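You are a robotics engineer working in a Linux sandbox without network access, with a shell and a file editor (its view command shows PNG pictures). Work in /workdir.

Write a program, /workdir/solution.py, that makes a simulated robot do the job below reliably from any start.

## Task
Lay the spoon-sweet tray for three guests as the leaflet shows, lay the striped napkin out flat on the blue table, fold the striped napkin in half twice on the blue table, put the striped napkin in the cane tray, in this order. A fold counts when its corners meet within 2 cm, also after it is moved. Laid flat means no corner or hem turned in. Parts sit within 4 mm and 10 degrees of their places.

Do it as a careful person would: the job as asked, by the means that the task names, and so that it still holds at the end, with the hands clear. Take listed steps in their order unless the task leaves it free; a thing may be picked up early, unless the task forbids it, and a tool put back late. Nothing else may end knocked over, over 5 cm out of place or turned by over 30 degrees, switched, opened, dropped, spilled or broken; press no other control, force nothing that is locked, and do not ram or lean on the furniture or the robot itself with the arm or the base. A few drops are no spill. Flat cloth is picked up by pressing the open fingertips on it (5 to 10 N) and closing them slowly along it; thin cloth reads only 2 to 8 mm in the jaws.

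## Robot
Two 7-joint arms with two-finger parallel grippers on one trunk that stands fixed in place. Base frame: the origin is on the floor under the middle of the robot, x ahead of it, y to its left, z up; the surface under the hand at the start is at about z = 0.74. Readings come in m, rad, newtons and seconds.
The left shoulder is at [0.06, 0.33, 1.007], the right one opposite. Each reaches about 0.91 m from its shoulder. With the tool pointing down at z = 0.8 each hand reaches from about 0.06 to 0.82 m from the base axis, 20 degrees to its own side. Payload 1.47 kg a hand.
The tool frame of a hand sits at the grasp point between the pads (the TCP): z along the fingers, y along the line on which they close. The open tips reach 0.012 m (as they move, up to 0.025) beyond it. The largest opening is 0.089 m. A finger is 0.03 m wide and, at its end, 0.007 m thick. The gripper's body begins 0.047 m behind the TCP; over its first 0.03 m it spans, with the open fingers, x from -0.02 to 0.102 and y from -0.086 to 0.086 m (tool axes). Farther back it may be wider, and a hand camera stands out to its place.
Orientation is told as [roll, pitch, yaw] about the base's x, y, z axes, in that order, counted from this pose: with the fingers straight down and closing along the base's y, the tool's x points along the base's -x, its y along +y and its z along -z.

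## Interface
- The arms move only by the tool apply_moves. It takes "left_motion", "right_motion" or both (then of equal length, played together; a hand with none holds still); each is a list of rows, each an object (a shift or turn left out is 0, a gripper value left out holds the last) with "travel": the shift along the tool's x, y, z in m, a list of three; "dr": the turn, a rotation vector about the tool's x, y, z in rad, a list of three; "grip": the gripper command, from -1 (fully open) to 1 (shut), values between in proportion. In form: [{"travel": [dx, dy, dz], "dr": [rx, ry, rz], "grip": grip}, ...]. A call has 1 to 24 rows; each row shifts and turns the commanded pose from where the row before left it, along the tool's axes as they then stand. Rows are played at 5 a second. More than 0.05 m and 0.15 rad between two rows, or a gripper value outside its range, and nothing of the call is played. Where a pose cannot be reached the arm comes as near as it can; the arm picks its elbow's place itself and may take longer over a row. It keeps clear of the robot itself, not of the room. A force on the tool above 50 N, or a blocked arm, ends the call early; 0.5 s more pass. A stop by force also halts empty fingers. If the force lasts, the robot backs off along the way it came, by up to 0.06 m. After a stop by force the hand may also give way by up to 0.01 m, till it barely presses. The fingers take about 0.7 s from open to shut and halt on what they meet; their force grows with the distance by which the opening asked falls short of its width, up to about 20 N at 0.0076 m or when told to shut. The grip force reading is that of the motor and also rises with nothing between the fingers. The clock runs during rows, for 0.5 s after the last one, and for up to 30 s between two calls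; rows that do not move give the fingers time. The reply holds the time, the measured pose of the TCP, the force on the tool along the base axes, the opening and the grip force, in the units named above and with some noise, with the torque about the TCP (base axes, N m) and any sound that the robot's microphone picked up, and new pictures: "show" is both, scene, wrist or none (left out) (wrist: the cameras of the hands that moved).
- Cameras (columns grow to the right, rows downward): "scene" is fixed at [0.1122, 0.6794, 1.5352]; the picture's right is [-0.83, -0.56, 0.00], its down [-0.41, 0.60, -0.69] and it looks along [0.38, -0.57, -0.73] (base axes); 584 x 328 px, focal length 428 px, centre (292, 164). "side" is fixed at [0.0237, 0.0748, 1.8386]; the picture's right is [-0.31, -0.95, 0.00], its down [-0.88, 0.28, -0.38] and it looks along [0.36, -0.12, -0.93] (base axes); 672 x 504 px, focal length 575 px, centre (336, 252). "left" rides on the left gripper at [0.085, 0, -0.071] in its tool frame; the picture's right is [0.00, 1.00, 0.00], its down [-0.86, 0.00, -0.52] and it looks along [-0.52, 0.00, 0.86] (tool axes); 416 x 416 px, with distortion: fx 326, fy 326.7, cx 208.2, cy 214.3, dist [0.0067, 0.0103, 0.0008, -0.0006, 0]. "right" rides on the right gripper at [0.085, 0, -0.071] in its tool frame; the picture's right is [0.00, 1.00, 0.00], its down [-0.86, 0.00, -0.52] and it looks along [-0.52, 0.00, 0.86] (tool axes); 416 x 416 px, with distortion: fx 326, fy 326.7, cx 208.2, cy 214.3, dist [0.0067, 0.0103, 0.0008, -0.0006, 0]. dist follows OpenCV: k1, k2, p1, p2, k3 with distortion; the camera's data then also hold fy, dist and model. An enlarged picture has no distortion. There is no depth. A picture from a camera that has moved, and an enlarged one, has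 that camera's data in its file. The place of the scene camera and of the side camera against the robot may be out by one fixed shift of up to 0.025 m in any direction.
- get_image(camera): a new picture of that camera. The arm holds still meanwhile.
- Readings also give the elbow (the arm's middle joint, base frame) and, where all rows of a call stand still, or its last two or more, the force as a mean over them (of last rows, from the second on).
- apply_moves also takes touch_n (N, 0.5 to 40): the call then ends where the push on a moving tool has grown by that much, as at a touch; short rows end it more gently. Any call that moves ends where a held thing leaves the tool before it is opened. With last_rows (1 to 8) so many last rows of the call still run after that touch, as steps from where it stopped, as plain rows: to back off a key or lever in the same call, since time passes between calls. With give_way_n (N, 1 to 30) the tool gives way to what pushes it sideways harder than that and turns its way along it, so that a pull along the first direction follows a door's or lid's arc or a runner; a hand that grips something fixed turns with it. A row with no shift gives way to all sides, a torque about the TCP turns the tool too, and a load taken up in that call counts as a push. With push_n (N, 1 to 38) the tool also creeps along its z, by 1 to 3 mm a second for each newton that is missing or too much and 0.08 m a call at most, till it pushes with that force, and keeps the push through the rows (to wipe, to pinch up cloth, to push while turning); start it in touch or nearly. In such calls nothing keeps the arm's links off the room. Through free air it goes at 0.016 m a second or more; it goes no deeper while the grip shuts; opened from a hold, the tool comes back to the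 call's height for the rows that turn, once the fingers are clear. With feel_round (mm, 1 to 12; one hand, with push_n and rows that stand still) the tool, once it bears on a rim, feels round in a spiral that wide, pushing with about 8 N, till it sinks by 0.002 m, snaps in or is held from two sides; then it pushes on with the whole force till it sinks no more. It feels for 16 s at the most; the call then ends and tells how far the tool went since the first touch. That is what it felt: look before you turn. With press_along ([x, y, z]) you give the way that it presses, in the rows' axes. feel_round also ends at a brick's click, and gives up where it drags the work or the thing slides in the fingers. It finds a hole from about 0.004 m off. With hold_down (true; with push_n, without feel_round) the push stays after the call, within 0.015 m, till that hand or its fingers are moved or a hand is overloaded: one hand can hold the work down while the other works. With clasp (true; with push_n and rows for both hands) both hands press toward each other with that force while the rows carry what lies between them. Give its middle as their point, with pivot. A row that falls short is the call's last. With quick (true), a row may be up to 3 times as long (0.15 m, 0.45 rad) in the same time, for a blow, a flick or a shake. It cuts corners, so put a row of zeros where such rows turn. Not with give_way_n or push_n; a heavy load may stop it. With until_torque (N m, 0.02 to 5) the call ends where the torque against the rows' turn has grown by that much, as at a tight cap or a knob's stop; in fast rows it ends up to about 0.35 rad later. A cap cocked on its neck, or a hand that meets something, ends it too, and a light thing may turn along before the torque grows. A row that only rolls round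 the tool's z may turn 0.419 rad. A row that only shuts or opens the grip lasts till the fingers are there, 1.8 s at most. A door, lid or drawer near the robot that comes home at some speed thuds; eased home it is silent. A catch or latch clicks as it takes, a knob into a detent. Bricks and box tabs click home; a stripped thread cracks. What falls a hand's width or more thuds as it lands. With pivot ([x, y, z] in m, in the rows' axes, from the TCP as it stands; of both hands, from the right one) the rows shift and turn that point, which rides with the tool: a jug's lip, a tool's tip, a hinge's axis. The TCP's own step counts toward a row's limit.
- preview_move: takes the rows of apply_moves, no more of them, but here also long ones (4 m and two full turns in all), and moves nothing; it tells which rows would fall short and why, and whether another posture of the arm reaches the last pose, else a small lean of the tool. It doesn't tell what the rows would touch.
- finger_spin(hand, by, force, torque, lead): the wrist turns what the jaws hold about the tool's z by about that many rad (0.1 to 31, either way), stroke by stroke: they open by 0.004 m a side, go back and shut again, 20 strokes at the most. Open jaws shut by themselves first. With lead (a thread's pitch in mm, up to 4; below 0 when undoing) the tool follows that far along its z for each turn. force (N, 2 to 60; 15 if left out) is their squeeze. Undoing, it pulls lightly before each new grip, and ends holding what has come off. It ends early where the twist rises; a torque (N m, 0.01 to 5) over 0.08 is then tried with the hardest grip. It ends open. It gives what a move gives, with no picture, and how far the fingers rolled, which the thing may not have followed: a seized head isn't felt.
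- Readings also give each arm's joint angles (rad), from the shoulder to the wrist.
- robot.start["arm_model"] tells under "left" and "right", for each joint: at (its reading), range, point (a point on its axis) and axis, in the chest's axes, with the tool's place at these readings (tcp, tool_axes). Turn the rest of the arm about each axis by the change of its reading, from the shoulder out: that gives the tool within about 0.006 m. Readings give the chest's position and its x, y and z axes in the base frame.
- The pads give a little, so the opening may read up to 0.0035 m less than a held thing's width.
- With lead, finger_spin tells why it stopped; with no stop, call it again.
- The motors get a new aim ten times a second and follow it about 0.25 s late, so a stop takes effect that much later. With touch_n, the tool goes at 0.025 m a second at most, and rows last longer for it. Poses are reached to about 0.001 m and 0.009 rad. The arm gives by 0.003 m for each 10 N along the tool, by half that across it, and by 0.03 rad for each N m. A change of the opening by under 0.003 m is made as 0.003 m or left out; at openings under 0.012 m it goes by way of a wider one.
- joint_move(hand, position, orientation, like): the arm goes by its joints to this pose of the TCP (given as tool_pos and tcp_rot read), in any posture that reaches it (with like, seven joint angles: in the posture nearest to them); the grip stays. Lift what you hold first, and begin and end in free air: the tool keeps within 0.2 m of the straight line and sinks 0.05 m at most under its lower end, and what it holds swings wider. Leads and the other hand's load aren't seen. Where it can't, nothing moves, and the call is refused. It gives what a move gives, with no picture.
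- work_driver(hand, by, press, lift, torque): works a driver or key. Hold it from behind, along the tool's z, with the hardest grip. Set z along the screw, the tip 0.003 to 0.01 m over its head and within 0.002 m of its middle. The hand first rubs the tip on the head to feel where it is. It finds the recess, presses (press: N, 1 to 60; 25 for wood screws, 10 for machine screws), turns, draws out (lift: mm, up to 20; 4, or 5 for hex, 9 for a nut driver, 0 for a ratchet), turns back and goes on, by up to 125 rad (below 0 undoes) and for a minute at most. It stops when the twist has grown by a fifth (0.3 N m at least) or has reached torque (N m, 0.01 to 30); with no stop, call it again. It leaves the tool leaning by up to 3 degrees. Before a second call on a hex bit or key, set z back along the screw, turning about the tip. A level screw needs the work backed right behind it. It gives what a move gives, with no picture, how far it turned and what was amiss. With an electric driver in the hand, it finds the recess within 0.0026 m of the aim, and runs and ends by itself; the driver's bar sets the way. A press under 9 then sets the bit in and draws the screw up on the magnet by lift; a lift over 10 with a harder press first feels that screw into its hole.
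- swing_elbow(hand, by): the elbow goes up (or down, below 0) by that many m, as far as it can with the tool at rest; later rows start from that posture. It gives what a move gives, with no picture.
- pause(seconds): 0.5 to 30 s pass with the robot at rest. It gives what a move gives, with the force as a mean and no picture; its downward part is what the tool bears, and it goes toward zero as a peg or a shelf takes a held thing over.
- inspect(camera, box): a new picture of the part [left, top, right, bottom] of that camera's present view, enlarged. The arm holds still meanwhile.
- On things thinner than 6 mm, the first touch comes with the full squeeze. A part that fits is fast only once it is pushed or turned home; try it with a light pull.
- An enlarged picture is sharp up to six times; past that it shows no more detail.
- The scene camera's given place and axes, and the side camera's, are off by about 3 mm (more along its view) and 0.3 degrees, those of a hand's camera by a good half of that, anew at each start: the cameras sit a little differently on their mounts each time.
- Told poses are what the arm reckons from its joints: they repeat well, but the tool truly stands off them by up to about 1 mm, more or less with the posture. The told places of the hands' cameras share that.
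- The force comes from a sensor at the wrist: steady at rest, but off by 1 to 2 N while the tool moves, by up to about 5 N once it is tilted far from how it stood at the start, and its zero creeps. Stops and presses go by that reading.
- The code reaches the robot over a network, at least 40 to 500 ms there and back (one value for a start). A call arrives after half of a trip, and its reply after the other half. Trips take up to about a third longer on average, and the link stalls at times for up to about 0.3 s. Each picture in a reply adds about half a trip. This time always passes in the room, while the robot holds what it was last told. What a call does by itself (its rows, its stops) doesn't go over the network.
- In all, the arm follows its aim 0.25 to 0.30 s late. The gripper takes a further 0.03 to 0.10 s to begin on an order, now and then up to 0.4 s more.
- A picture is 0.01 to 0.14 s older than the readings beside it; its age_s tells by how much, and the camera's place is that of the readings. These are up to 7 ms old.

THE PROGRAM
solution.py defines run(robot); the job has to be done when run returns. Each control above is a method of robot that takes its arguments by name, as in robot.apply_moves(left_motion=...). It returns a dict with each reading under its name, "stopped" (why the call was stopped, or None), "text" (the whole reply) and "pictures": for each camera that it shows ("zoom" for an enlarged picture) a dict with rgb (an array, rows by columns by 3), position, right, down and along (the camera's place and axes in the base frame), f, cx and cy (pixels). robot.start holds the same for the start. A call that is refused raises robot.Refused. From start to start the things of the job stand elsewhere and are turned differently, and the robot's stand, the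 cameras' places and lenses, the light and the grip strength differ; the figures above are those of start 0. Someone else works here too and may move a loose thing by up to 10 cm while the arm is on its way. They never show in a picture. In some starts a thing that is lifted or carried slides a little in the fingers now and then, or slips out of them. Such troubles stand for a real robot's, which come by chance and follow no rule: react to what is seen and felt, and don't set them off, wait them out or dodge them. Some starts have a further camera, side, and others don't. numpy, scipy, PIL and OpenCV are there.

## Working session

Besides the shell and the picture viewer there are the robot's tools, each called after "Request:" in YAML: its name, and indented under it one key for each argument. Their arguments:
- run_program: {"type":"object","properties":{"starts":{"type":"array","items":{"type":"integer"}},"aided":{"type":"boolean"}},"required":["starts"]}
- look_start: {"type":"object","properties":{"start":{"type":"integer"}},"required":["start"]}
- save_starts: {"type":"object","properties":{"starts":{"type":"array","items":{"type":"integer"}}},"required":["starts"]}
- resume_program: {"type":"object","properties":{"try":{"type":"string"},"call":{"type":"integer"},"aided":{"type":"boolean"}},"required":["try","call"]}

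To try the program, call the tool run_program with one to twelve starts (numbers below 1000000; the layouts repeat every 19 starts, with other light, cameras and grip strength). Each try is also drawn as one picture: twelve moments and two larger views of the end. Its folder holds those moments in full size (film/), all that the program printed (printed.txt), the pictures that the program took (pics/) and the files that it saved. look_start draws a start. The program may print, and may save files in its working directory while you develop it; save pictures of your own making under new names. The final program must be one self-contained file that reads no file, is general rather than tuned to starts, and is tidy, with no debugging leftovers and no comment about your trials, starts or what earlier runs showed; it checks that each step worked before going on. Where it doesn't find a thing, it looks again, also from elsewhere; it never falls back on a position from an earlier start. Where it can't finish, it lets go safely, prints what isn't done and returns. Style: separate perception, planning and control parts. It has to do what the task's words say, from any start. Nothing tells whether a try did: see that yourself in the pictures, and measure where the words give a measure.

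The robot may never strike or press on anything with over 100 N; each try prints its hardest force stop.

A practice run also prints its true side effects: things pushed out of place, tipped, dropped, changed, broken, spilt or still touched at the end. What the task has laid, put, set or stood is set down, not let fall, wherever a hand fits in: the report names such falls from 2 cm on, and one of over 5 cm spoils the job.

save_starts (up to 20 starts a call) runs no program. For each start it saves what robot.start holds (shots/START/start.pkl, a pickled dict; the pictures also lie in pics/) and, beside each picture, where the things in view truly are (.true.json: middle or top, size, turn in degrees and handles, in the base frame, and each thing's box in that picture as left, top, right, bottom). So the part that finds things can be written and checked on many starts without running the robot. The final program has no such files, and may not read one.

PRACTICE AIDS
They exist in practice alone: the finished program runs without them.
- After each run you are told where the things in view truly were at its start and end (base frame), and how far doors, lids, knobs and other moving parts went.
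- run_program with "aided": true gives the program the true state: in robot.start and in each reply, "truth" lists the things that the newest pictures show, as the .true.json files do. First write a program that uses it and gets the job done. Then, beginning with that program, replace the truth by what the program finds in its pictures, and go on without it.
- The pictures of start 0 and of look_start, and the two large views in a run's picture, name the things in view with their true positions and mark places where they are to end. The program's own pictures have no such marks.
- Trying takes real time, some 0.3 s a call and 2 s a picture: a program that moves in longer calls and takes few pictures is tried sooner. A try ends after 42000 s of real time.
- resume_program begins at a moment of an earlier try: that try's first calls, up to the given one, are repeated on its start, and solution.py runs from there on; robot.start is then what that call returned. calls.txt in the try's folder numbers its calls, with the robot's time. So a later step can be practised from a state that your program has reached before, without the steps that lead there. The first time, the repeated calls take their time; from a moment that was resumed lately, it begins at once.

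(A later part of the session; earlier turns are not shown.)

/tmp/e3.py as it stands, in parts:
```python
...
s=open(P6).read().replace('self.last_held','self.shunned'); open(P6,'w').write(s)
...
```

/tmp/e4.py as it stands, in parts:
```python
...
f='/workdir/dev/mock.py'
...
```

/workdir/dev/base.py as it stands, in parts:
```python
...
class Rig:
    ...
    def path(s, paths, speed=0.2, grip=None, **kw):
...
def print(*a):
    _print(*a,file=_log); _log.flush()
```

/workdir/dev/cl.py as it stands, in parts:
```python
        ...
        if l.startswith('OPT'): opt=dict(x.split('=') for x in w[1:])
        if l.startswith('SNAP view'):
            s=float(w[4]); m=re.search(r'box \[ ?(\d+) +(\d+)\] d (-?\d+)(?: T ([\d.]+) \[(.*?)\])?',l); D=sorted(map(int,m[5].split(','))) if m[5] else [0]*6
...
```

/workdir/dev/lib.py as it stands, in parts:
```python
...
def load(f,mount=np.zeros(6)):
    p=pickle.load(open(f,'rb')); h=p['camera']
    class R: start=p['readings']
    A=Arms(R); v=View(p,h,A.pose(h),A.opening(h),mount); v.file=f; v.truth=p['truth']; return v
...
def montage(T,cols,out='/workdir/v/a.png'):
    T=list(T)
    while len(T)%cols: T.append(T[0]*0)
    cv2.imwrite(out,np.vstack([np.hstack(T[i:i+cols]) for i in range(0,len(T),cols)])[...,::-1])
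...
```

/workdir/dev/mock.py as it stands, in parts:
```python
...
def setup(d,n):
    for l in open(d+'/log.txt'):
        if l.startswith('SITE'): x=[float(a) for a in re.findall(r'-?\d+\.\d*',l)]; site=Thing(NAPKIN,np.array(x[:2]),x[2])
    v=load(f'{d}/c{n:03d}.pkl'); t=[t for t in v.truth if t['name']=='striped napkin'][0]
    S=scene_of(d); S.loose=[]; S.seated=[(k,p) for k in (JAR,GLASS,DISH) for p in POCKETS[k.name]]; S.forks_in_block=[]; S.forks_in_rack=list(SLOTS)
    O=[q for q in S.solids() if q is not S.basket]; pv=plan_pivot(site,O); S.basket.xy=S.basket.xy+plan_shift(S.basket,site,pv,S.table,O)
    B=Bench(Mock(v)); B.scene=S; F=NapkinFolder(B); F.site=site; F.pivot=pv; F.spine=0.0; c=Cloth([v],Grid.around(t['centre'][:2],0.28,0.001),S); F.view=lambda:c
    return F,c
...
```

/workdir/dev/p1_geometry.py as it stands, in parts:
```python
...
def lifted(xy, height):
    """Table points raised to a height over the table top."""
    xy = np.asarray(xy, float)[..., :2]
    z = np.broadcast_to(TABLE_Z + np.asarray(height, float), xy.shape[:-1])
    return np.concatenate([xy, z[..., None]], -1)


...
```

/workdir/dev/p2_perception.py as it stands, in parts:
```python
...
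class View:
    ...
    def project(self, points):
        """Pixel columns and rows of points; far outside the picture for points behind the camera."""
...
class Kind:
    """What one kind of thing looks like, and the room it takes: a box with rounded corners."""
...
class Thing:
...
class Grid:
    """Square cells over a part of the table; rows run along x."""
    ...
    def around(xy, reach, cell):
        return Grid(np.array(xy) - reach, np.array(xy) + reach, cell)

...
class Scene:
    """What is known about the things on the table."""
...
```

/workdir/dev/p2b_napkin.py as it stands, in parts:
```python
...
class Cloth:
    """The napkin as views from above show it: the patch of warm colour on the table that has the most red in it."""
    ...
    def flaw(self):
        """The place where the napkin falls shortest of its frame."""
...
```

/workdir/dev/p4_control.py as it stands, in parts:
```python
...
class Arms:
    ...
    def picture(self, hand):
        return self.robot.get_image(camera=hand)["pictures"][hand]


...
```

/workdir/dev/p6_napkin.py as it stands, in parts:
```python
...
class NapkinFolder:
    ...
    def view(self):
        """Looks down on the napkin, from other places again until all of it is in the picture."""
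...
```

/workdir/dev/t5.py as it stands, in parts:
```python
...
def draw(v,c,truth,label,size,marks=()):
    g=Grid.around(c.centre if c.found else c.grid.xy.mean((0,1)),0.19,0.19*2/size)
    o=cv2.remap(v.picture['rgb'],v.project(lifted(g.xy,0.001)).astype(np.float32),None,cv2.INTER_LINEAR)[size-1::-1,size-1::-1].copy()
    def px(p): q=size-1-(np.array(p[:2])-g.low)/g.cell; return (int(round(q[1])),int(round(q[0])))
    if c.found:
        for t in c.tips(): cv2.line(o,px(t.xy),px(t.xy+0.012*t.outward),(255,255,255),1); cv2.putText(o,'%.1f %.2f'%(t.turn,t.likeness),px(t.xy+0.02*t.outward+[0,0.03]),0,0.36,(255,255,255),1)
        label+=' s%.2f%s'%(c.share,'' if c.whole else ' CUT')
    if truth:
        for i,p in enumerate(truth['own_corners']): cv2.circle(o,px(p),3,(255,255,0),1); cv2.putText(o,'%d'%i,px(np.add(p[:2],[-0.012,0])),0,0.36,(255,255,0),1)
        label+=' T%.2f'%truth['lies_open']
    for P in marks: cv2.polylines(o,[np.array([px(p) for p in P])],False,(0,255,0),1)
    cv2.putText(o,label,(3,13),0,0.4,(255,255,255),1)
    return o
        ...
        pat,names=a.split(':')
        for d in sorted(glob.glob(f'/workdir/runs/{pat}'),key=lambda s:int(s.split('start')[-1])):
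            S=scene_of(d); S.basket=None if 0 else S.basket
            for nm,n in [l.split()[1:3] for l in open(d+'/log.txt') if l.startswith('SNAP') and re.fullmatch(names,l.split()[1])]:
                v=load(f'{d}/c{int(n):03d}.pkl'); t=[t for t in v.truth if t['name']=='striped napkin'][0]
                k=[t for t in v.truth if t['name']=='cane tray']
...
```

```bash
cd /workdir; python3 dev/cl.py '045*' | grep -v '^$' | sed -E 's/\| #[0-9]+ /| /g'
```

```text
232 | 31 tug 2.4 | 33 L8.7/3.6 | 39 A6.9/0.9 | 45 3.6/2.4 | 91d41 2.4/2.4 | 96d33 2.1/2.1 | 98d32 0.0/2.4 xmissit | 99d30 0.0/2.7 xmissit | 98d30 2.4/2.4 | 92d32 3.3/2.7 | 93d30 4.5/2.1 | 89d40 2.4/2.4 | 98d27 6.0/2.1 | 97d29 2.4/2.1 | 96d29 7.5/2.1 | 93d28 2.7/2.1 | 92d29 2.4/2.4 | 90d30 2.7/2.4 | 88d29 3.6/2.4 | 87d30 2.1/2.1 | 99d23 WIPE | 101d18 WIPE | 101d15 WIPE | 100d16 2.4/2.1 | 103d10 2.1/2.1 | 104d11 WIPE | 103d16 2.1/2.1 | 102d11 WIPE | 103d13 2.4/2.1 | 104d11 WIPE | 103d14 2.4/2.4 | 103d9 WIPE | 103d9 2.4/2.4 | 104d9 FOLD() 37/7:2.1/2.1 | 52e12[142,282]d5 FOLD(12) 6/10:2.7/3.3 | 28E31[145,149]d11 STOW 6.0 DONE F8.4 | 37 L3.9/2.1 | 43 2.1/2.1 | 40 L2.4/3.6 !time
233 | 34 tug 2.3 | 43 2.3/8.5 | 98d7 WIPE | 99d5 FOLD() 37/7:2.3/2.3 | 52e22[141,280]d7 FOLD(12) 6/10:3.2/2.8 | 30E70[149,178]d16 HI L3.2 | 30 A3.7/7.1 | 44 4.4/11.3 | 93d18 2.1/3.7 | 94d7 1.6/2.1 | 91d8 TURN-87 | 78 2.3/2.3 | 92d6 2.3/2.3 | 103d2 FOLD() 37/7:2.1/2.1 | 53e9[142,281]d6 FOLD(5) 6/10:9.2/2.1 | 29E41[145,167]d24 HI L3.2 | 37 8.5/3.2 | 37e26[128,297]d37 L2.8/2.1 | 41 A7.1/4.4 | 42 HI 2.3 | 32 I3.7/3.2 | 41 2.3/4.4 | 45 L2.8/2.3 | 76 2.3/2.3 | 101d5 2.1/2.1 | 103d3 FOLD() 37/7:2.1/2.1 | 53e10[140,285]d4 FOLD(5) 6/10:6.0/2.8 | 29E35[150,159]d22 HI L0.0 xmissit | 29E41[152,161]d23 HI A2.3 !time
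234 | 33 tug 2.5 | 36 L2.5/2.2 | 47 3.6/2.9 | 46 L2.5/2.5 | 44 A2.5/1.4 | 48 HI 2.2 | 33 I6.8/1.1 | 35 F5.8/1.4 | 32 L4.3/2.9 | 40 2.5/4.3 | 48 7.9/2.2 t:lost | 53 L2.2/0.0 xmissit | 58 A4.3/2.2 | 93d9 2.2/2.2 | 101d10 WIPE | 102d4 FOLD() 37/7:2.2/2.2 | 53e7[141,283]d6 FOLD(12) 6/10:2.5/9.7 | 28E61[143,164]d29 HI L4.3 | 26 A4.0/0.0 xmissit | 25 HI 2.5 | 47 2.2/9.4 | 82 2.2/2.2 | 99d8 2.5/2.2 | 103d8 WIPE | 75 L2.2/2.2 | 103d7 WIPE | 100d7 2.5/2.2 | 104d4 FOLD() 37/7:2.2/2.2 | 54e26[141,284]d4 FOLD(5) 6/10:2.9/2.5 | 29E44[152,154]d10 STOW 4.3 F2.9 xcanetray | 31 L2.9/2.2 !time
237 | 33 tug 2.9 | 35 tug L0.7 | 27 A2.0/2.0 | 49 3.6/3.6 | 48 L4.0/3.6 | 50 HI A2.3 | 42 HI 2.9 | 30 I2.9/0.0 xmissit | 33 HI F2.9 | 38 L2.3/8.8 | 45 0.0/2.9 xmissit | 48 tug L2.0 | 62 4.0/5.9 | 62 L2.0/8.8 t:short t:short t:short | 100d11 WIPE | 100d4 FOLD() 37/7:2.0/2.0 | 52e35[140,279]d8 FOLD(5) 6/10:3.2/2.0 | 25E67[140,147]d13 STOW 4.3 DONE F10.1 | 38 A2.0/2.9 | 76 4.0/2.0 | 85 TURN-88 xwasmove | 85 TURN-88 | 68 L2.3/2.3 | 87d17 TURN-98 | 80 2.9/2.3 | 91d35 3.2/2.0 | 92d19 TURN-93 xwasmove | 92d19 4.0/2.3 | 87d15 4.0/2.3 | 85 L2.9/2.3 | 80 A3.6/2.0 | 85 TURN-104 | 71 7.6/2.9 !time
239 | 37 tug 2.8 | 44 1.9/7.7 t:short t:short t:short t:short t:short | 82 TURN91 | 76 2.5/1.9 | 103d7 WIPE | 103d6 FOLD() 37/7:1.9/1.9 | 53e18[143,281]d6 FOLD(12) 6/10:4.3/2.8 | 27E26[143,144]d5 STOW 8.7 DONE F9.9 | 36 L3.1/1.9 | 49 5.3/9.9 | 83 TURN-93 | 71 1.9/1.9 | 101d12 WIPE | 99d12 WIPE | 99d11 1.9/1.9 | 103d9 WIPE | 103d4 FOLD() 37/7:1.9/1.9 | 54e12[141,285]d7 FOLD(5) 6/10:2.5/8.7 | 29E48[146,163]d25 HI L0.0 xmissit | 29E47[145,166]d28 HI A0.0 xmissit | 29E46[145,165]d28 HI 2.8 | 37 1.9/2.5 | 87d21 8.1/1.9 t:short | 99d14 WIPE | 99d13 2.5/1.9 t:short t:short t:short | 100d14 WIPE | 100d14 2.5/1.9 t:short t:short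 t:short | 101d13 WIPE | 101d12 2.5/1.9 t:short t:short t:short | 102d12 WIPE | 102d13 2.5/1.9 t:short t:short t:short t:short | 102d13 WIPE | 101d14 TURN89 | 86d12 1.9/1.9 | 103d13 WIPE | 102d13 WIPE | 103d14 1.9/1.9 | 103d16 WIPE | 103d16 TURN-90 | 85 2.5/2.5 !time
240 !a dish is not in its pocket: it is not to | 35 tug 2.2 | 43 1.9/3.7 | 87d5 1.9/1.9 | 103d5 FOLD() 37/7:1.9/1.9 | 53e8[142,280]d5 FOLD(12) 6/10:4.4/3.3 | 27E19[143,145]d7 STOW 8.9 DONE F10.4 | 31 L3.7/1.9 | 30 A2.2/5.2 | 29 HI 3.0 | 41 3.0/1.9 | 39 L5.6/2.2 | 81 1.9/1.9 | 96d24 2.2/1.9 | 99d21 1.9/1.9 | 101d23 WIPE !time
241 | 33 tug 2.3 | 35 tug L4.7 | 28 HI A2.0 | 29 HI 2.0 | 47 tug 3.9 | 44 tug L0.8 t:lost | 43 A1.6/2.0 | 57 10.5/2.0 t:short t:short t:short | 92d9 2.0/2.0 | 100d18 WIPE | 101d5 TURN-90 | 87d16 2.0/2.0 | 104d3 FOLD() 37/7:2.0/2.0 | 53e5[142,281]d5 FOLD(5) 6/10:9.7/2.0 | 30E87[165,166]d11 HI L11.7 | 36 11.3/2.0 | 79 TURN-63 | 74 9.0/2.0 | 98d14 TURN-91 | 80 2.0/9.0 | 40 tug L2.0 | 56 7.4/2.0 t:lost | 39 tug L3.9 | 43 A3.1/2.3 | 60 2.0/2.0 | 95d25 2.0/2.0 | 98d25 WIPE | 98d24 3.9/2.0 | 97d22 5.9/2.0 | 102d12 2.0/2.0 | 99d10 WIPE | 58 L10.5/2.0 | 84 5.9/2.0 | 85 9.0/2.0 !time
243 | 33 tug 1.9 | 36 L2.4/2.4 | 72 2.4/1.9 | 102d5 FOLD() 37/7:1.9/1.9 | 54e13[142,286]d6 FOLD(12) 6/10:2.9/8.4 | 30E70[157,169]d5 STOW 5.5 DONE F7.7 | 31 tug L2.9 | 30 HI A1.9 | 40 tug 2.9 | 31 L3.6/3.1 | 43 1.9/4.3 | 33 tug L4.1 | 33 HI A2.9 | 37 HI 1.9 | 51 tug 1.9 | 43 tug L6.5 | 43 A3.1/6.5 | 50 8.4/2.4 | 77 1.9/3.6 | 85 2.9/1.9 | 90d15 TURN-89 | 89d13 1.9/1.9 | 99d18 WIPE | 100d8 WIPE | 100d8 WIPE | 101d4 FOLD() 37/7:1.9/1.9 | 52e17[140,281]d6 FOLD(12) 6/10:2.4/3.1 | 26E38[141,146]d11 STOW 8.4 DONE F7.9 | 30 L4.3/4.8 | 27 A1.7/5.3 | 52 8.9/7.7 | 58 tug L1.9 !time
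246 | 35 tug 2.5 | 37 tug L1.5 | 32 HI A9.2 | 46 tug 8.5 | 39e16[125,288]d33 tug L2.0 | 39e31[130,297]d33 HI A1.5 | 70 TURN127 | 64 2.0/2.0 | 78 2.0/1.5 | 101d2 xwasmove | 101d2 2.5/2.5 | 106d11 WIPE | 106d11 xwasmove | 106d11 WIPE | 106d10 xwasmove | 106d10 WIPE | 106d9 xwasmove | 106d9 WIPE | 106d8 FOLD() xwasmove | 106d8 FOLD() 37/7:2.0/6.7 t:lost | 53 L3.5/2.0 | 58 A3.5/1.5 | 64 2.0/2.0 | 108d13 WIPE | 108d9 WIPE | 109d7 FOLD() xwasmove | 109d8 FOLD() 37/7:5.5/0.8 | 59e35[170,300]d17 L2.5/5.3 | 64 A2.0/8.8 | 112d12 WIPE | 112d6 FOLD() xwasmove | 112d6 FOLD() 37/7:2.0/1.5 | 57e17[147,294]d7 HI 2.0 | 48 HI I2.0 | 45 F1.5/4.0 | 52 2.7/2.0 | 69 4.5/2.5 | 77 2.0/2.5 | 77 L8.8/2.7 | 80 A2.0/2.0 | 101d18 xwasmove | 101d17 3.2/2.0 | 105d14 xwasmove | 105d14 2.5/1.5 !time
247 | 35 tug 3.5 | 45 2.0/3.9 | 49 L2.3/3.1 | 72 2.0/2.3 | 103d4 FOLD() 37/7:2.0/2.0 | 53e10[140,285]d2 FOLD(5) 6/10:3.1/9.7 | 29E43[145,165]d23 HI L2.7 | 38 2.0/6.6 t:short t:short | 46 2.0/2.3 t:short t:short t:short | 52 L2.0/3.9 | 55 A2.0/3.9 | 60 HI 1.6 | 45 I2.0/3.1 | 75 3.1/2.3 | 75 TURN-72 | 72 L2.0/3.9 | 67 A2.3/2.0 | 99d20 WIPE | 99d21 2.0/2.0 | 103d18 WIPE | 103d18 TURN-88 | 82 2.3/2.3 | 103d17 WIPE | 103d17 TURN-87 | 81 2.0/2.0 | 103d17 WIPE | 103d17 TURN-88 | 81 2.3/2.3 | 104d18 WIPE | 103d18 TURN-89 | 82 2.0/2.0 | 103d17 WIPE | 103d18 TURN-88 | 81 4.3/2.0 | 98d19 TURN-89 | 80 2.0/2.0 | 103d18 WIPE | 103d17 2.0/2.3 | 103d17 WIPE | 103d17 2.0/2.3 | 103d17 WIPE | 103d18 2.3/2.3 | 103d16 WIPE | 103d17 2.0/2.0 | 104d16 WIPE | 103d17 2.3/2.0 !time
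248 | 32 tug 3.2 | 36 L2.7/5.7 | 40 A2.4/8.4 | 75 1.9/1.9 | 101d10 WIPE | 90d13 2.4/1.9 | 86d11 8.4/1.9 | 100d16 WIPE | 102d11 WIPE | 102d10 1.9/1.9 | 103d10 WIPE | 103d11 2.4/1.9 | 104d11 WIPE | 104d11 1.9/1.9 | 102d13 WIPE | 103d12 1.9/1.9 | 103d12 WIPE | 101d15 WIPE | 101d13 1.9/2.4 | 102d13 WIPE | 101d13 WIPE | 101d13 1.9/2.4 | 101d13 WIPE | 101d13 0.0/1.9 xmissit | 94d13 WIPE | 101d12 1.9/1.9 | 104d12 WIPE | 104d12 1.9/1.9 | 101d13 WIPE | 103d13 WIPE | 103d12 1.9/1.9 | 104d12 WIPE | 101d12 1.9/1.9 | 83 L1.9/1.9 | 104d11 WIPE | 104d11 1.9/1.9 | 100d12 1.9/1.9 | 104d13 WIPE | 98d14 1.9/1.9 | 104d13 WIPE | 104d12 1.9/2.4 | 103d12 WIPE | 100d13 1.9/1.9 | 102d12 WIPE | 103d11 1.9/1.9 | 104d12 WIPE | 104d12 1.9/1.9 | 104d12 WIPE | 103d12 1.9/2.4 | 97d14 1.9/1.9 | 102d12 WIPE | 100d12 1.9/1.9 | 103d12 WIPE | 104d12 1.9/1.9 | 99d12 1.9/2.4 | 105d12 WIPE | 105d13 1.9/1.9 | 102d13 1.9/2.4 | 100d14 WIPE !time
250 | 33 tug 2.4 | 46 2.1/6.9 | 69 2.1/2.1 | 102d10 WIPE | 102d9 2.1/2.1 | 103d8 WIPE | 103d8 2.1/2.1 | 104d8 WIPE | 103d9 2.1/2.1 | 104d8 WIPE | 104d8 FOLD() 37/7:2.1/2.1 | 53e15[143,281]d6 FOLD(5) 6/10:2.7/3.3 | 28E22[144,145]d6 STOW 6.3 DONE F10.5 | 52 L2.1/2.1 | 92d11 2.1/2.1 | 102d5 FOLD() 37/7:2.1/2.1 | 53e10[143,277]d5 FOLD(5) 6/10:3.9/3.6 | 27E16[143,143]d4 STOW 6.3 DONE F9.9 | 42 L2.7/1.5 | 42 A8.7/2.1 | 43 HI 1.5 | 41 I0.9/1.2 | 45 F8.4/2.7 t:short | 37 L1.5/2.1 | 46 1.5/6.3 | 96d16 2.1/4.5 | 101d12 WIPE | 98d9 WIPE | 98d9 2.1/2.1 | 102d12 WIPE | 102d11 6.0/2.1 !time
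```

```bash
cd /workdir; cat dev/t28.py; OMP_NUM_THREADS=1 python3 dev/t28.py '045*' 2 | cut -c1-220
```

```text
# fold stages: corners relative to the held line: (along the line from its middle, ahead, down) in mm
import sys,re,glob,ast,numpy as np
F=int(sys.argv[2])
for d in sorted(glob.glob('/workdir/runs/'+sys.argv[1])):
    on=False; C0=None
    for l in open(d+'/log.txt'):
        m=re.match(r'  #\d+ pic right look<view.*?(\[\[.*\]\])',l)
        if m:
            C0=np.array(ast.literal_eval(m[1]))
            if on:
                D=sorted(np.linalg.norm(a-b) for i,a in enumerate(C0) for b in C0[:i]); print('    R', 'E%.0f'%(1000*D[-1]) if F==2 else 'e%.0f %.0f'%(1000*D[0],1000*D[1]), l.split()[0]); on=False
        if l.startswith('FOLD'):
            on=(float(re.search(r' s([\d.]+)',l)[1])<0.2)==(F==2); pre=C0
        if on and l.startswith('PINCH'): print(d[-3:],re.search(r'opening=([\d.]+), push=(\d+)',l).groups(),*l.split()[1:3])
        if on and l.startswith('STAGE'):
            w=l.split(None,3); x=ast.literal_eval(w[3])
            if x['C'] is None: continue
            T=np.array(x['tips']); C=np.array(x['C']); a=(T[0]-T[1])[:2]; s=np.linalg.norm(a); a/=s; b=np.array([a[1],-a[0]]); mid=T.mean(0)
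            rel=lambda C:np.c_[(C[:,:2]-mid[:2])@a,(C[:,:2]-mid[:2])@b,mid[2]-C[:,2]]*1000
            if w[1]=='P':
                R0=rel(pre); order=np.lexsort((R0[:,0]*(F==1)+R0[:,2]*(F==2),R0[:,1]>0)); print('    0 s%.0f'%(s*1000),*['%4.0f %4.0f    |'%tuple(r[:2]) for r in R0[order]])
            R=rel(C)[order]; D=sorted(np.linalg.norm(p-q) for i,p in enumerate(C) for q in C[:i])
            print('%5s     '%w[1],*['%4.0f %4.0f %3.0f|'%tuple(r) for r in R],('E%.0f'%(1000*D[-1]) if F==2 else 'e%.0f %.0f'%(1000*D[0],1000*D[1])) if w[1]!='P' else '')
232 ('0.06', '10') r2.7 l3.3Traceback (most recent call last):
  File "/workdir/dev/t28.py", line 22, in <module>
    R=rel(C)[order]; D=sorted(np.linalg.norm(p-q) for i,p in enumerate(C) for q in C[:i])
             ^^^^^
NameError: name 'order' is not defined
```

```bash
cd /workdir; cat > dev/t40.py <<'EOF'
# zoom on the worst corner: t40.py cols size run:k,k (index of views, negative from the end)
import sys; sys.path.insert(0,'/workdir/dev')
from t5 import *
S=Scene(); S.table=Thing(Kind('t',(3,3),0,0),np.zeros(2),0); S.solids=lambda:[]
cols,size=int(sys.argv[1]),int(sys.argv[2]); T=[]
for a in sys.argv[3:]:
    pat,ks=a.split(':'); d=glob.glob(f'/workdir/runs/{pat}')[0]; N=[int(l.split()[2]) for l in open(d+'/log.txt') if l.startswith('SNAP view')]
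    for k in ks.split(','):
        n=N[int(k)]; v=load(f'{d}/c{n:03d}.pkl'); t=[t for t in v.truth if t['name']=='striped napkin'][0]; C=np.array(t['own_corners'])
        c=Cloth([v],Grid.around(t['centre'][:2],0.26,0.001),S); f=c.flaw(); W=0.05; g=Grid.around(f.xy-0.02*f.outward,W,2*W/size)
        o=cv2.remap(v.picture['rgb'],v.project(lifted(g.xy,0.001)).astype(np.float32),None,cv2.INTER_CUBIC)[size-1::-1,size-1::-1].copy()
        for i,p in enumerate(C):
            q=size-1-(p[:2]-g.low)/g.cell; q=(int(round(q[1])),int(round(q[0]))); cv2.circle(o,q,3,(0,255,0),1); cv2.putText(o,'%d:%d'%(i,round((p[2]-.74)*1000)),(q[0]+4,q[1]-3),0,0.4,(0,0,255),1)
        cv2.putText(o,'%s#%s d%.0f'%(d[-3:],n,1000*f.depth),(3,13),0,0.4,(255,255,255),1); T.append(o)
montage(T,cols)
EOF
OMP_NUM_THREADS=1 python3 dev/t40.py 7 200 '045_start247:-1,-2,-3,-5,-7,-9,-13' '045_start248:4,7,8,12,16,-3,-5' '045_start232:5,6,8,12,20,25,29' '045_start239:-2,-4,-6,-9,-13' '045_start250:5,8'
```

```text
(no output)
```

View /workdir/v/a.png

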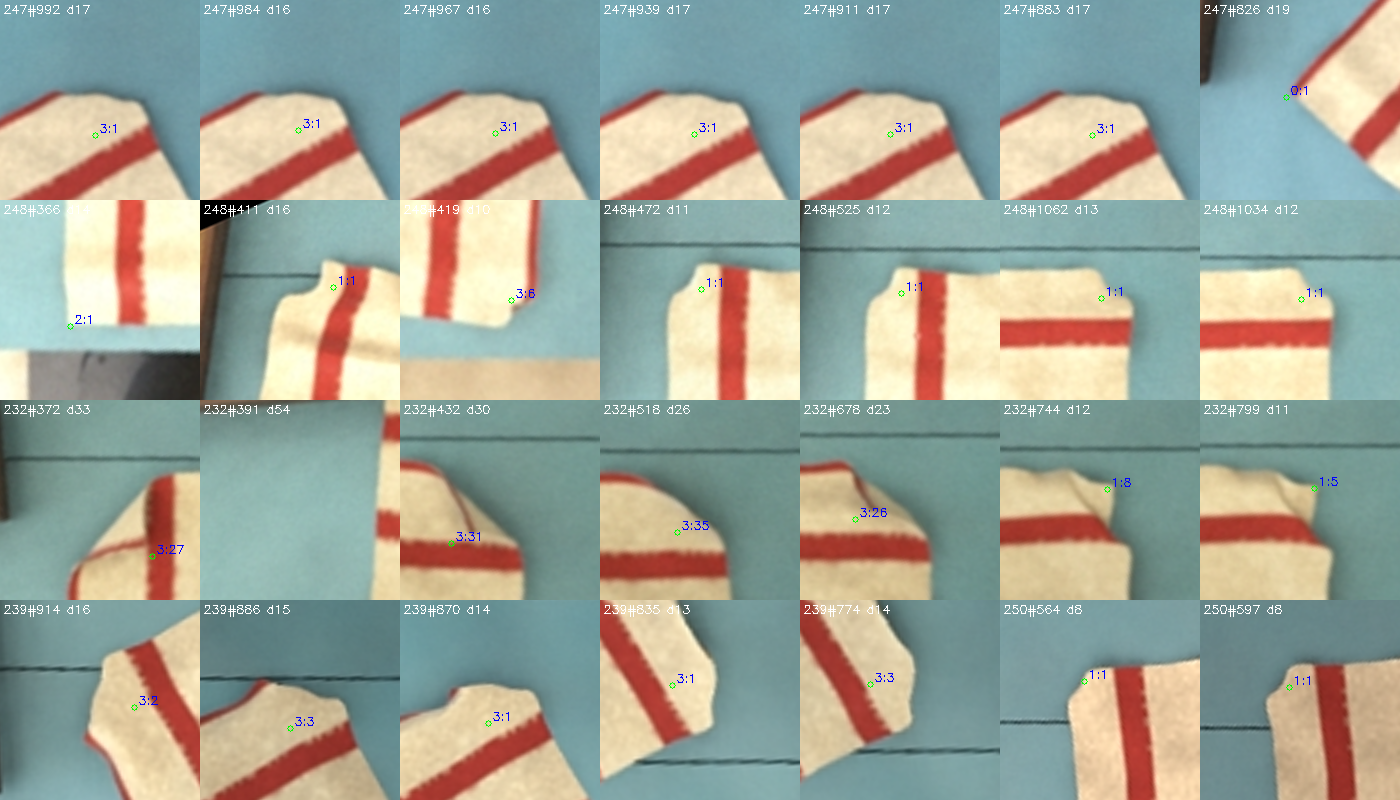

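```bash
cd /workdir; sed -i "s/if w\[1\]=='P':/if w[1] in 'PC':/" dev/t28.py; OMP_NUM_THREADS=1 python3 dev/t28.py '045*' 2 | cut -c1-220
```

```text
232 ('0.06', '10') r2.7 l3.3
    0 s107   66 -137    |   58 -139    |   55  133    |   62  138    |
    C        47 -121  11|   41 -126  13|   31  117   8|   36  123  13| E249
    H        47   -3 124|   38   -2 134|   36   20 117|   32   15 131| E28
  std        52 -121   8|   41 -127   8|   37  -97   6|   37 -118   8| E31
    R E31 #899
233 ('0.06', '10') l3.2 r2.8
    0 s108  -64 -132    |  -65 -141    |  -60  138    |  -47  120    |
    C       -39 -121  11|  -30 -139  13|  -49  116  13|  -36  104  14| E256
    H       -44  -22 119|   35  -16 133|  -47   18 121|   -9  -20 125| E89
  std       -48 -117   3|    1 -155   7|  -53 -111   2|  -29 -120  -3| E70
    R E70 #402
233 ('0.06', '10') l9.2 r2.1
    0 s112  -62 -137    |  -61 -137    |  -68  133    |  -66  136    |
    C       -53 -114  11|  -52 -115  12|  -53  123   5|  -45  137  12| E252
    H       -51  -23 116|  -48   -7 120|  -63   24 116|  -39   38 133| E65
  std       -58 -116   0|  -51 -115   5|  -65 -112   7|  -39 -145   7| E42
    R E41 #586
233 ('0.06', '10') l6.0 r2.8
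    0 s110  -70 -140    |  -71 -137    |  -61  132    |  -61  139    |
    C       -58 -109   6|  -61 -109  11|  -36  124   2|  -33  138   8| E249
    H       -57  -13 109|  -52    3 123|  -34   34 124|  -35   42 135| E65
  std       -64 -107  -1|  -53 -114   8|  -29 -107   8|  -37 -118   8| E36
    R E35 #818
234 ('0.06', '10') r2.5 l9.7
    0 s111   68 -133    |   71 -139    |   65  134    |   62  136    |
    C        51 -119   9|   55 -118   9|   52  112   7|   47  119   7| E238
    H        22  -11 138|   54  -12 118|   55   31 104|   29    5 137| E64
  std        27 -138  -1|   62 -112   8|   62  -88   8|   37 -127   8| E61
    R E61 #665
234 ('0.06', '10') r2.9 l2.5
    0 s110   68 -133    |   56 -134    |   45  124    |   66  139    |
    C        39 -120   5|   33 -123   7|   23  107  10|   45  123  17| E246
    H        38  -25 118|   26   14 132|   15   32 120|   47   23 120| E61
  std        49 -111  -7|   36 -128  -2|   19 -109   8|   61  -95   6| E44
    R E44 #859
237 ('0.06', '10') l3.2 r2.0
    0 s110  -67 -130    |  -34 -124    |  -52  129    |  -67  138    |
    C       -54 -108  10|  -33 -101  16|  -41  103   3|  -36  134  16| E242
    H       -55  -36 101|  -21   -1 108|  -33   24 106|  -20   39 133| E89
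  std       -59 -111   7|  -33 -103   7|  -18  -56   7|  -35  -89   7| E68
    R E67 #635
239 ('0.06', '10') r4.3 l2.8
    0 s111   65 -129    |   61 -138    |   64  132    |   66  138    |
    C        56 -101  -0|   55 -111  15|   54  103   7|   57  111  15| E222
    H        57  -29 107|   53  -21 119|   63   16 104|   59   -4 119| E45
  std        59 -109  -5|   59 -114   7|   62  -88   8|   64 -112   7| E26
    R E26 #453
239 ('0.06', '10') r2.5 l8.7
    0 s111   68 -131    |   60 -140    |   68  130    |   66  140    |
    C        51 -115  11|   41 -122  13|   52  109  12|   49  121  17| E243
    H        30  -15 130|   44   -6 120|   60   21 108|   23   16 135| E52
  std        37 -127  -5|   59 -114   8|   62  -89   8|   31 -108   8| E47
    R E48 #643
240 ('0.06', '10') l4.4 r3.3
    0 s111  -70 -138    |  -67 -136    |  -62  133    |  -61  140    |
    C       -61 -108   9|  -56 -110  12|  -54  105  10|  -53  111  12| E222
    H       -67  -12 109|  -60  -11 116|  -64    3 105|  -59   -9 116| E18
  std       -71 -106   3|  -62 -112   5|  -66  -93   8|  -65 -111   5| E19
    R E19 #1530
241 ('0.06', '10') l9.7 r2.0
    0 s111  -65 -140    |  -63 -136    |  -66  136    |  -64  137    |
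    C       -52 -124  11|  -43 -129  13|  -57  125   9|  -53  131  11| E260
    H       -45  -19 128|   28   -2 133|  -55   14 131|   -4   65 127| E93
  std       -49 -124  -1|   22 -138 -23|  -57 -125   7|   -6  -99   7| E86
    R E87 #692
243 ('0.06', '10') r2.9 l8.4
    0 s111   67 -138    |   62 -127    |   65  136    |   61  145    |
    C        52 -118  10|   45 -118  11|   52  112   6|   42  125  10| E244
    H        52    6 118|    1    1 142|   60   26 108|   20   21 135| E72
  std        68 -112   5|    6 -140   5|   65 -101   8|   29 -115   8| E71
    R E70 #390
243 ('0.06', '10') r2.4 l3.1
    0 s108   58 -137    |   65 -134    |   66  133    |   68  136    |
    C        51 -108  -2|   51 -111  11|   44  106  -9|   43  121  -4| E232
    H        66  -28  92|   60    6 105|   46   60  75|   48   51  95| E92
  std        62 -105 -11|   45 -104   6|   56  -72   5|   49  -96   2| E37
    R E38 #749
247 ('0.06', '10') l3.1 r9.7
    0 s109  -67 -131    |  -69 -140    |  -63  142    |  -60  136    |
    C       -48 -112  14|  -47 -124  16|  -44  126  11|  -42  122  16| E250
    H       -56  -20 110|  -27   13 135|  -48   19 124|  -16   16 135| E59
  std       -58 -111   7|  -33 -139   8|  -51 -115   6|  -15 -120   8| E43
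    R E43 #427
250 ('0.06', '10') l2.7 r3.3
    0 s110  -70 -131    |  -68 -140    |  -51  126    |  -61  134    |
    C       -59 -107  12|  -58 -110  13|  -48   97   7|  -60  100  13| E210
    H       -63  -12 109|  -56  -11 120|  -44    9 112|  -55    6 109| E28
  std       -63 -109   5|  -61 -115   8|  -42 -103   8|  -58  -99   6| E22
    R E22 #659
250 ('0.06', '10') l3.9 r3.6
    0 s110  -63 -130    |  -64 -135    |  -65  136    |  -67  136    |
    C       -53 -102   7|  -55 -106  15|  -58  106  12|  -57  110  17| E216
    H       -56  -14 111|  -56   -9 120|  -55   16 116|  -55    6 124| E30
  std       -57 -109  -7|  -58 -115   2|  -60 -107   7|  -55 -119   6| E16
    R E16 #766
```

```bash
cd /workdir; cat > dev/t41.py <<'EOF'
# fold 2 outcomes: e before, pinch, E after (max pairwise 3D / xy / to mean)
import sys,re,glob,ast,numpy as np
for pat in sys.argv[1:]:
  for d in sorted(glob.glob('/workdir/runs/'+pat)):
    on=False; C0=None
    for l in open(d+'/log.txt'):
        m=re.match(r'  #\d+ pic right look<view.*?(\[\[.*\]\])',l)
        if m: C0=np.array(ast.literal_eval(m[1]))
        if l.startswith('SNAP view') and on and C0 is not None:
            D=sorted(np.linalg.norm(a-b) for i,a in enumerate(pre) for b in pre[:i]); P=C0[:,None]-C0
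            if p: print(d[-12:-9],d[-3:],'e%.0f'%(1000*D[1]),p,'E%.0f xy%.0f mean%.0f'%(1000*np.linalg.norm(P,axis=-1).max(),1000*np.linalg.norm(P[...,:2],axis=-1).max(),1000*np.linalg.norm(C0-C0.mean(0),axis=1).max()),re.search(r'box.*?d \d+',l)[0],'#'+l.split()[2])
            on=False
        if l.startswith('FOLD'): on=float(re.search(r' s([\d.]+)',l)[1])<0.2; pre=C0; p=None
        if on and l.startswith('PINCH'): p='%s/%s '%re.search(r'opening=([\d.]+), push=(\d+)',l).groups()+' '.join(l.split()[1:3])
EOF
python3 dev/t41.py '031*' '032*' '033*' '034*' '035*' '036*'
```

```text
Traceback (most recent call last):
  File "/workdir/dev/t41.py", line 14, in <module>
    if on and l.startswith('PINCH'): p='%s/%s '%re.search(r'opening=([\d.]+), push=(\d+)',l).groups()+' '.join(l.split()[1:3])
                                                ^^^^^^^^^^^^^^^^^^^^^^^^^^^^^^^^^^^^^^^^^^^^^^^^^^^
AttributeError: 'NoneType' object has no attribute 'groups'
```

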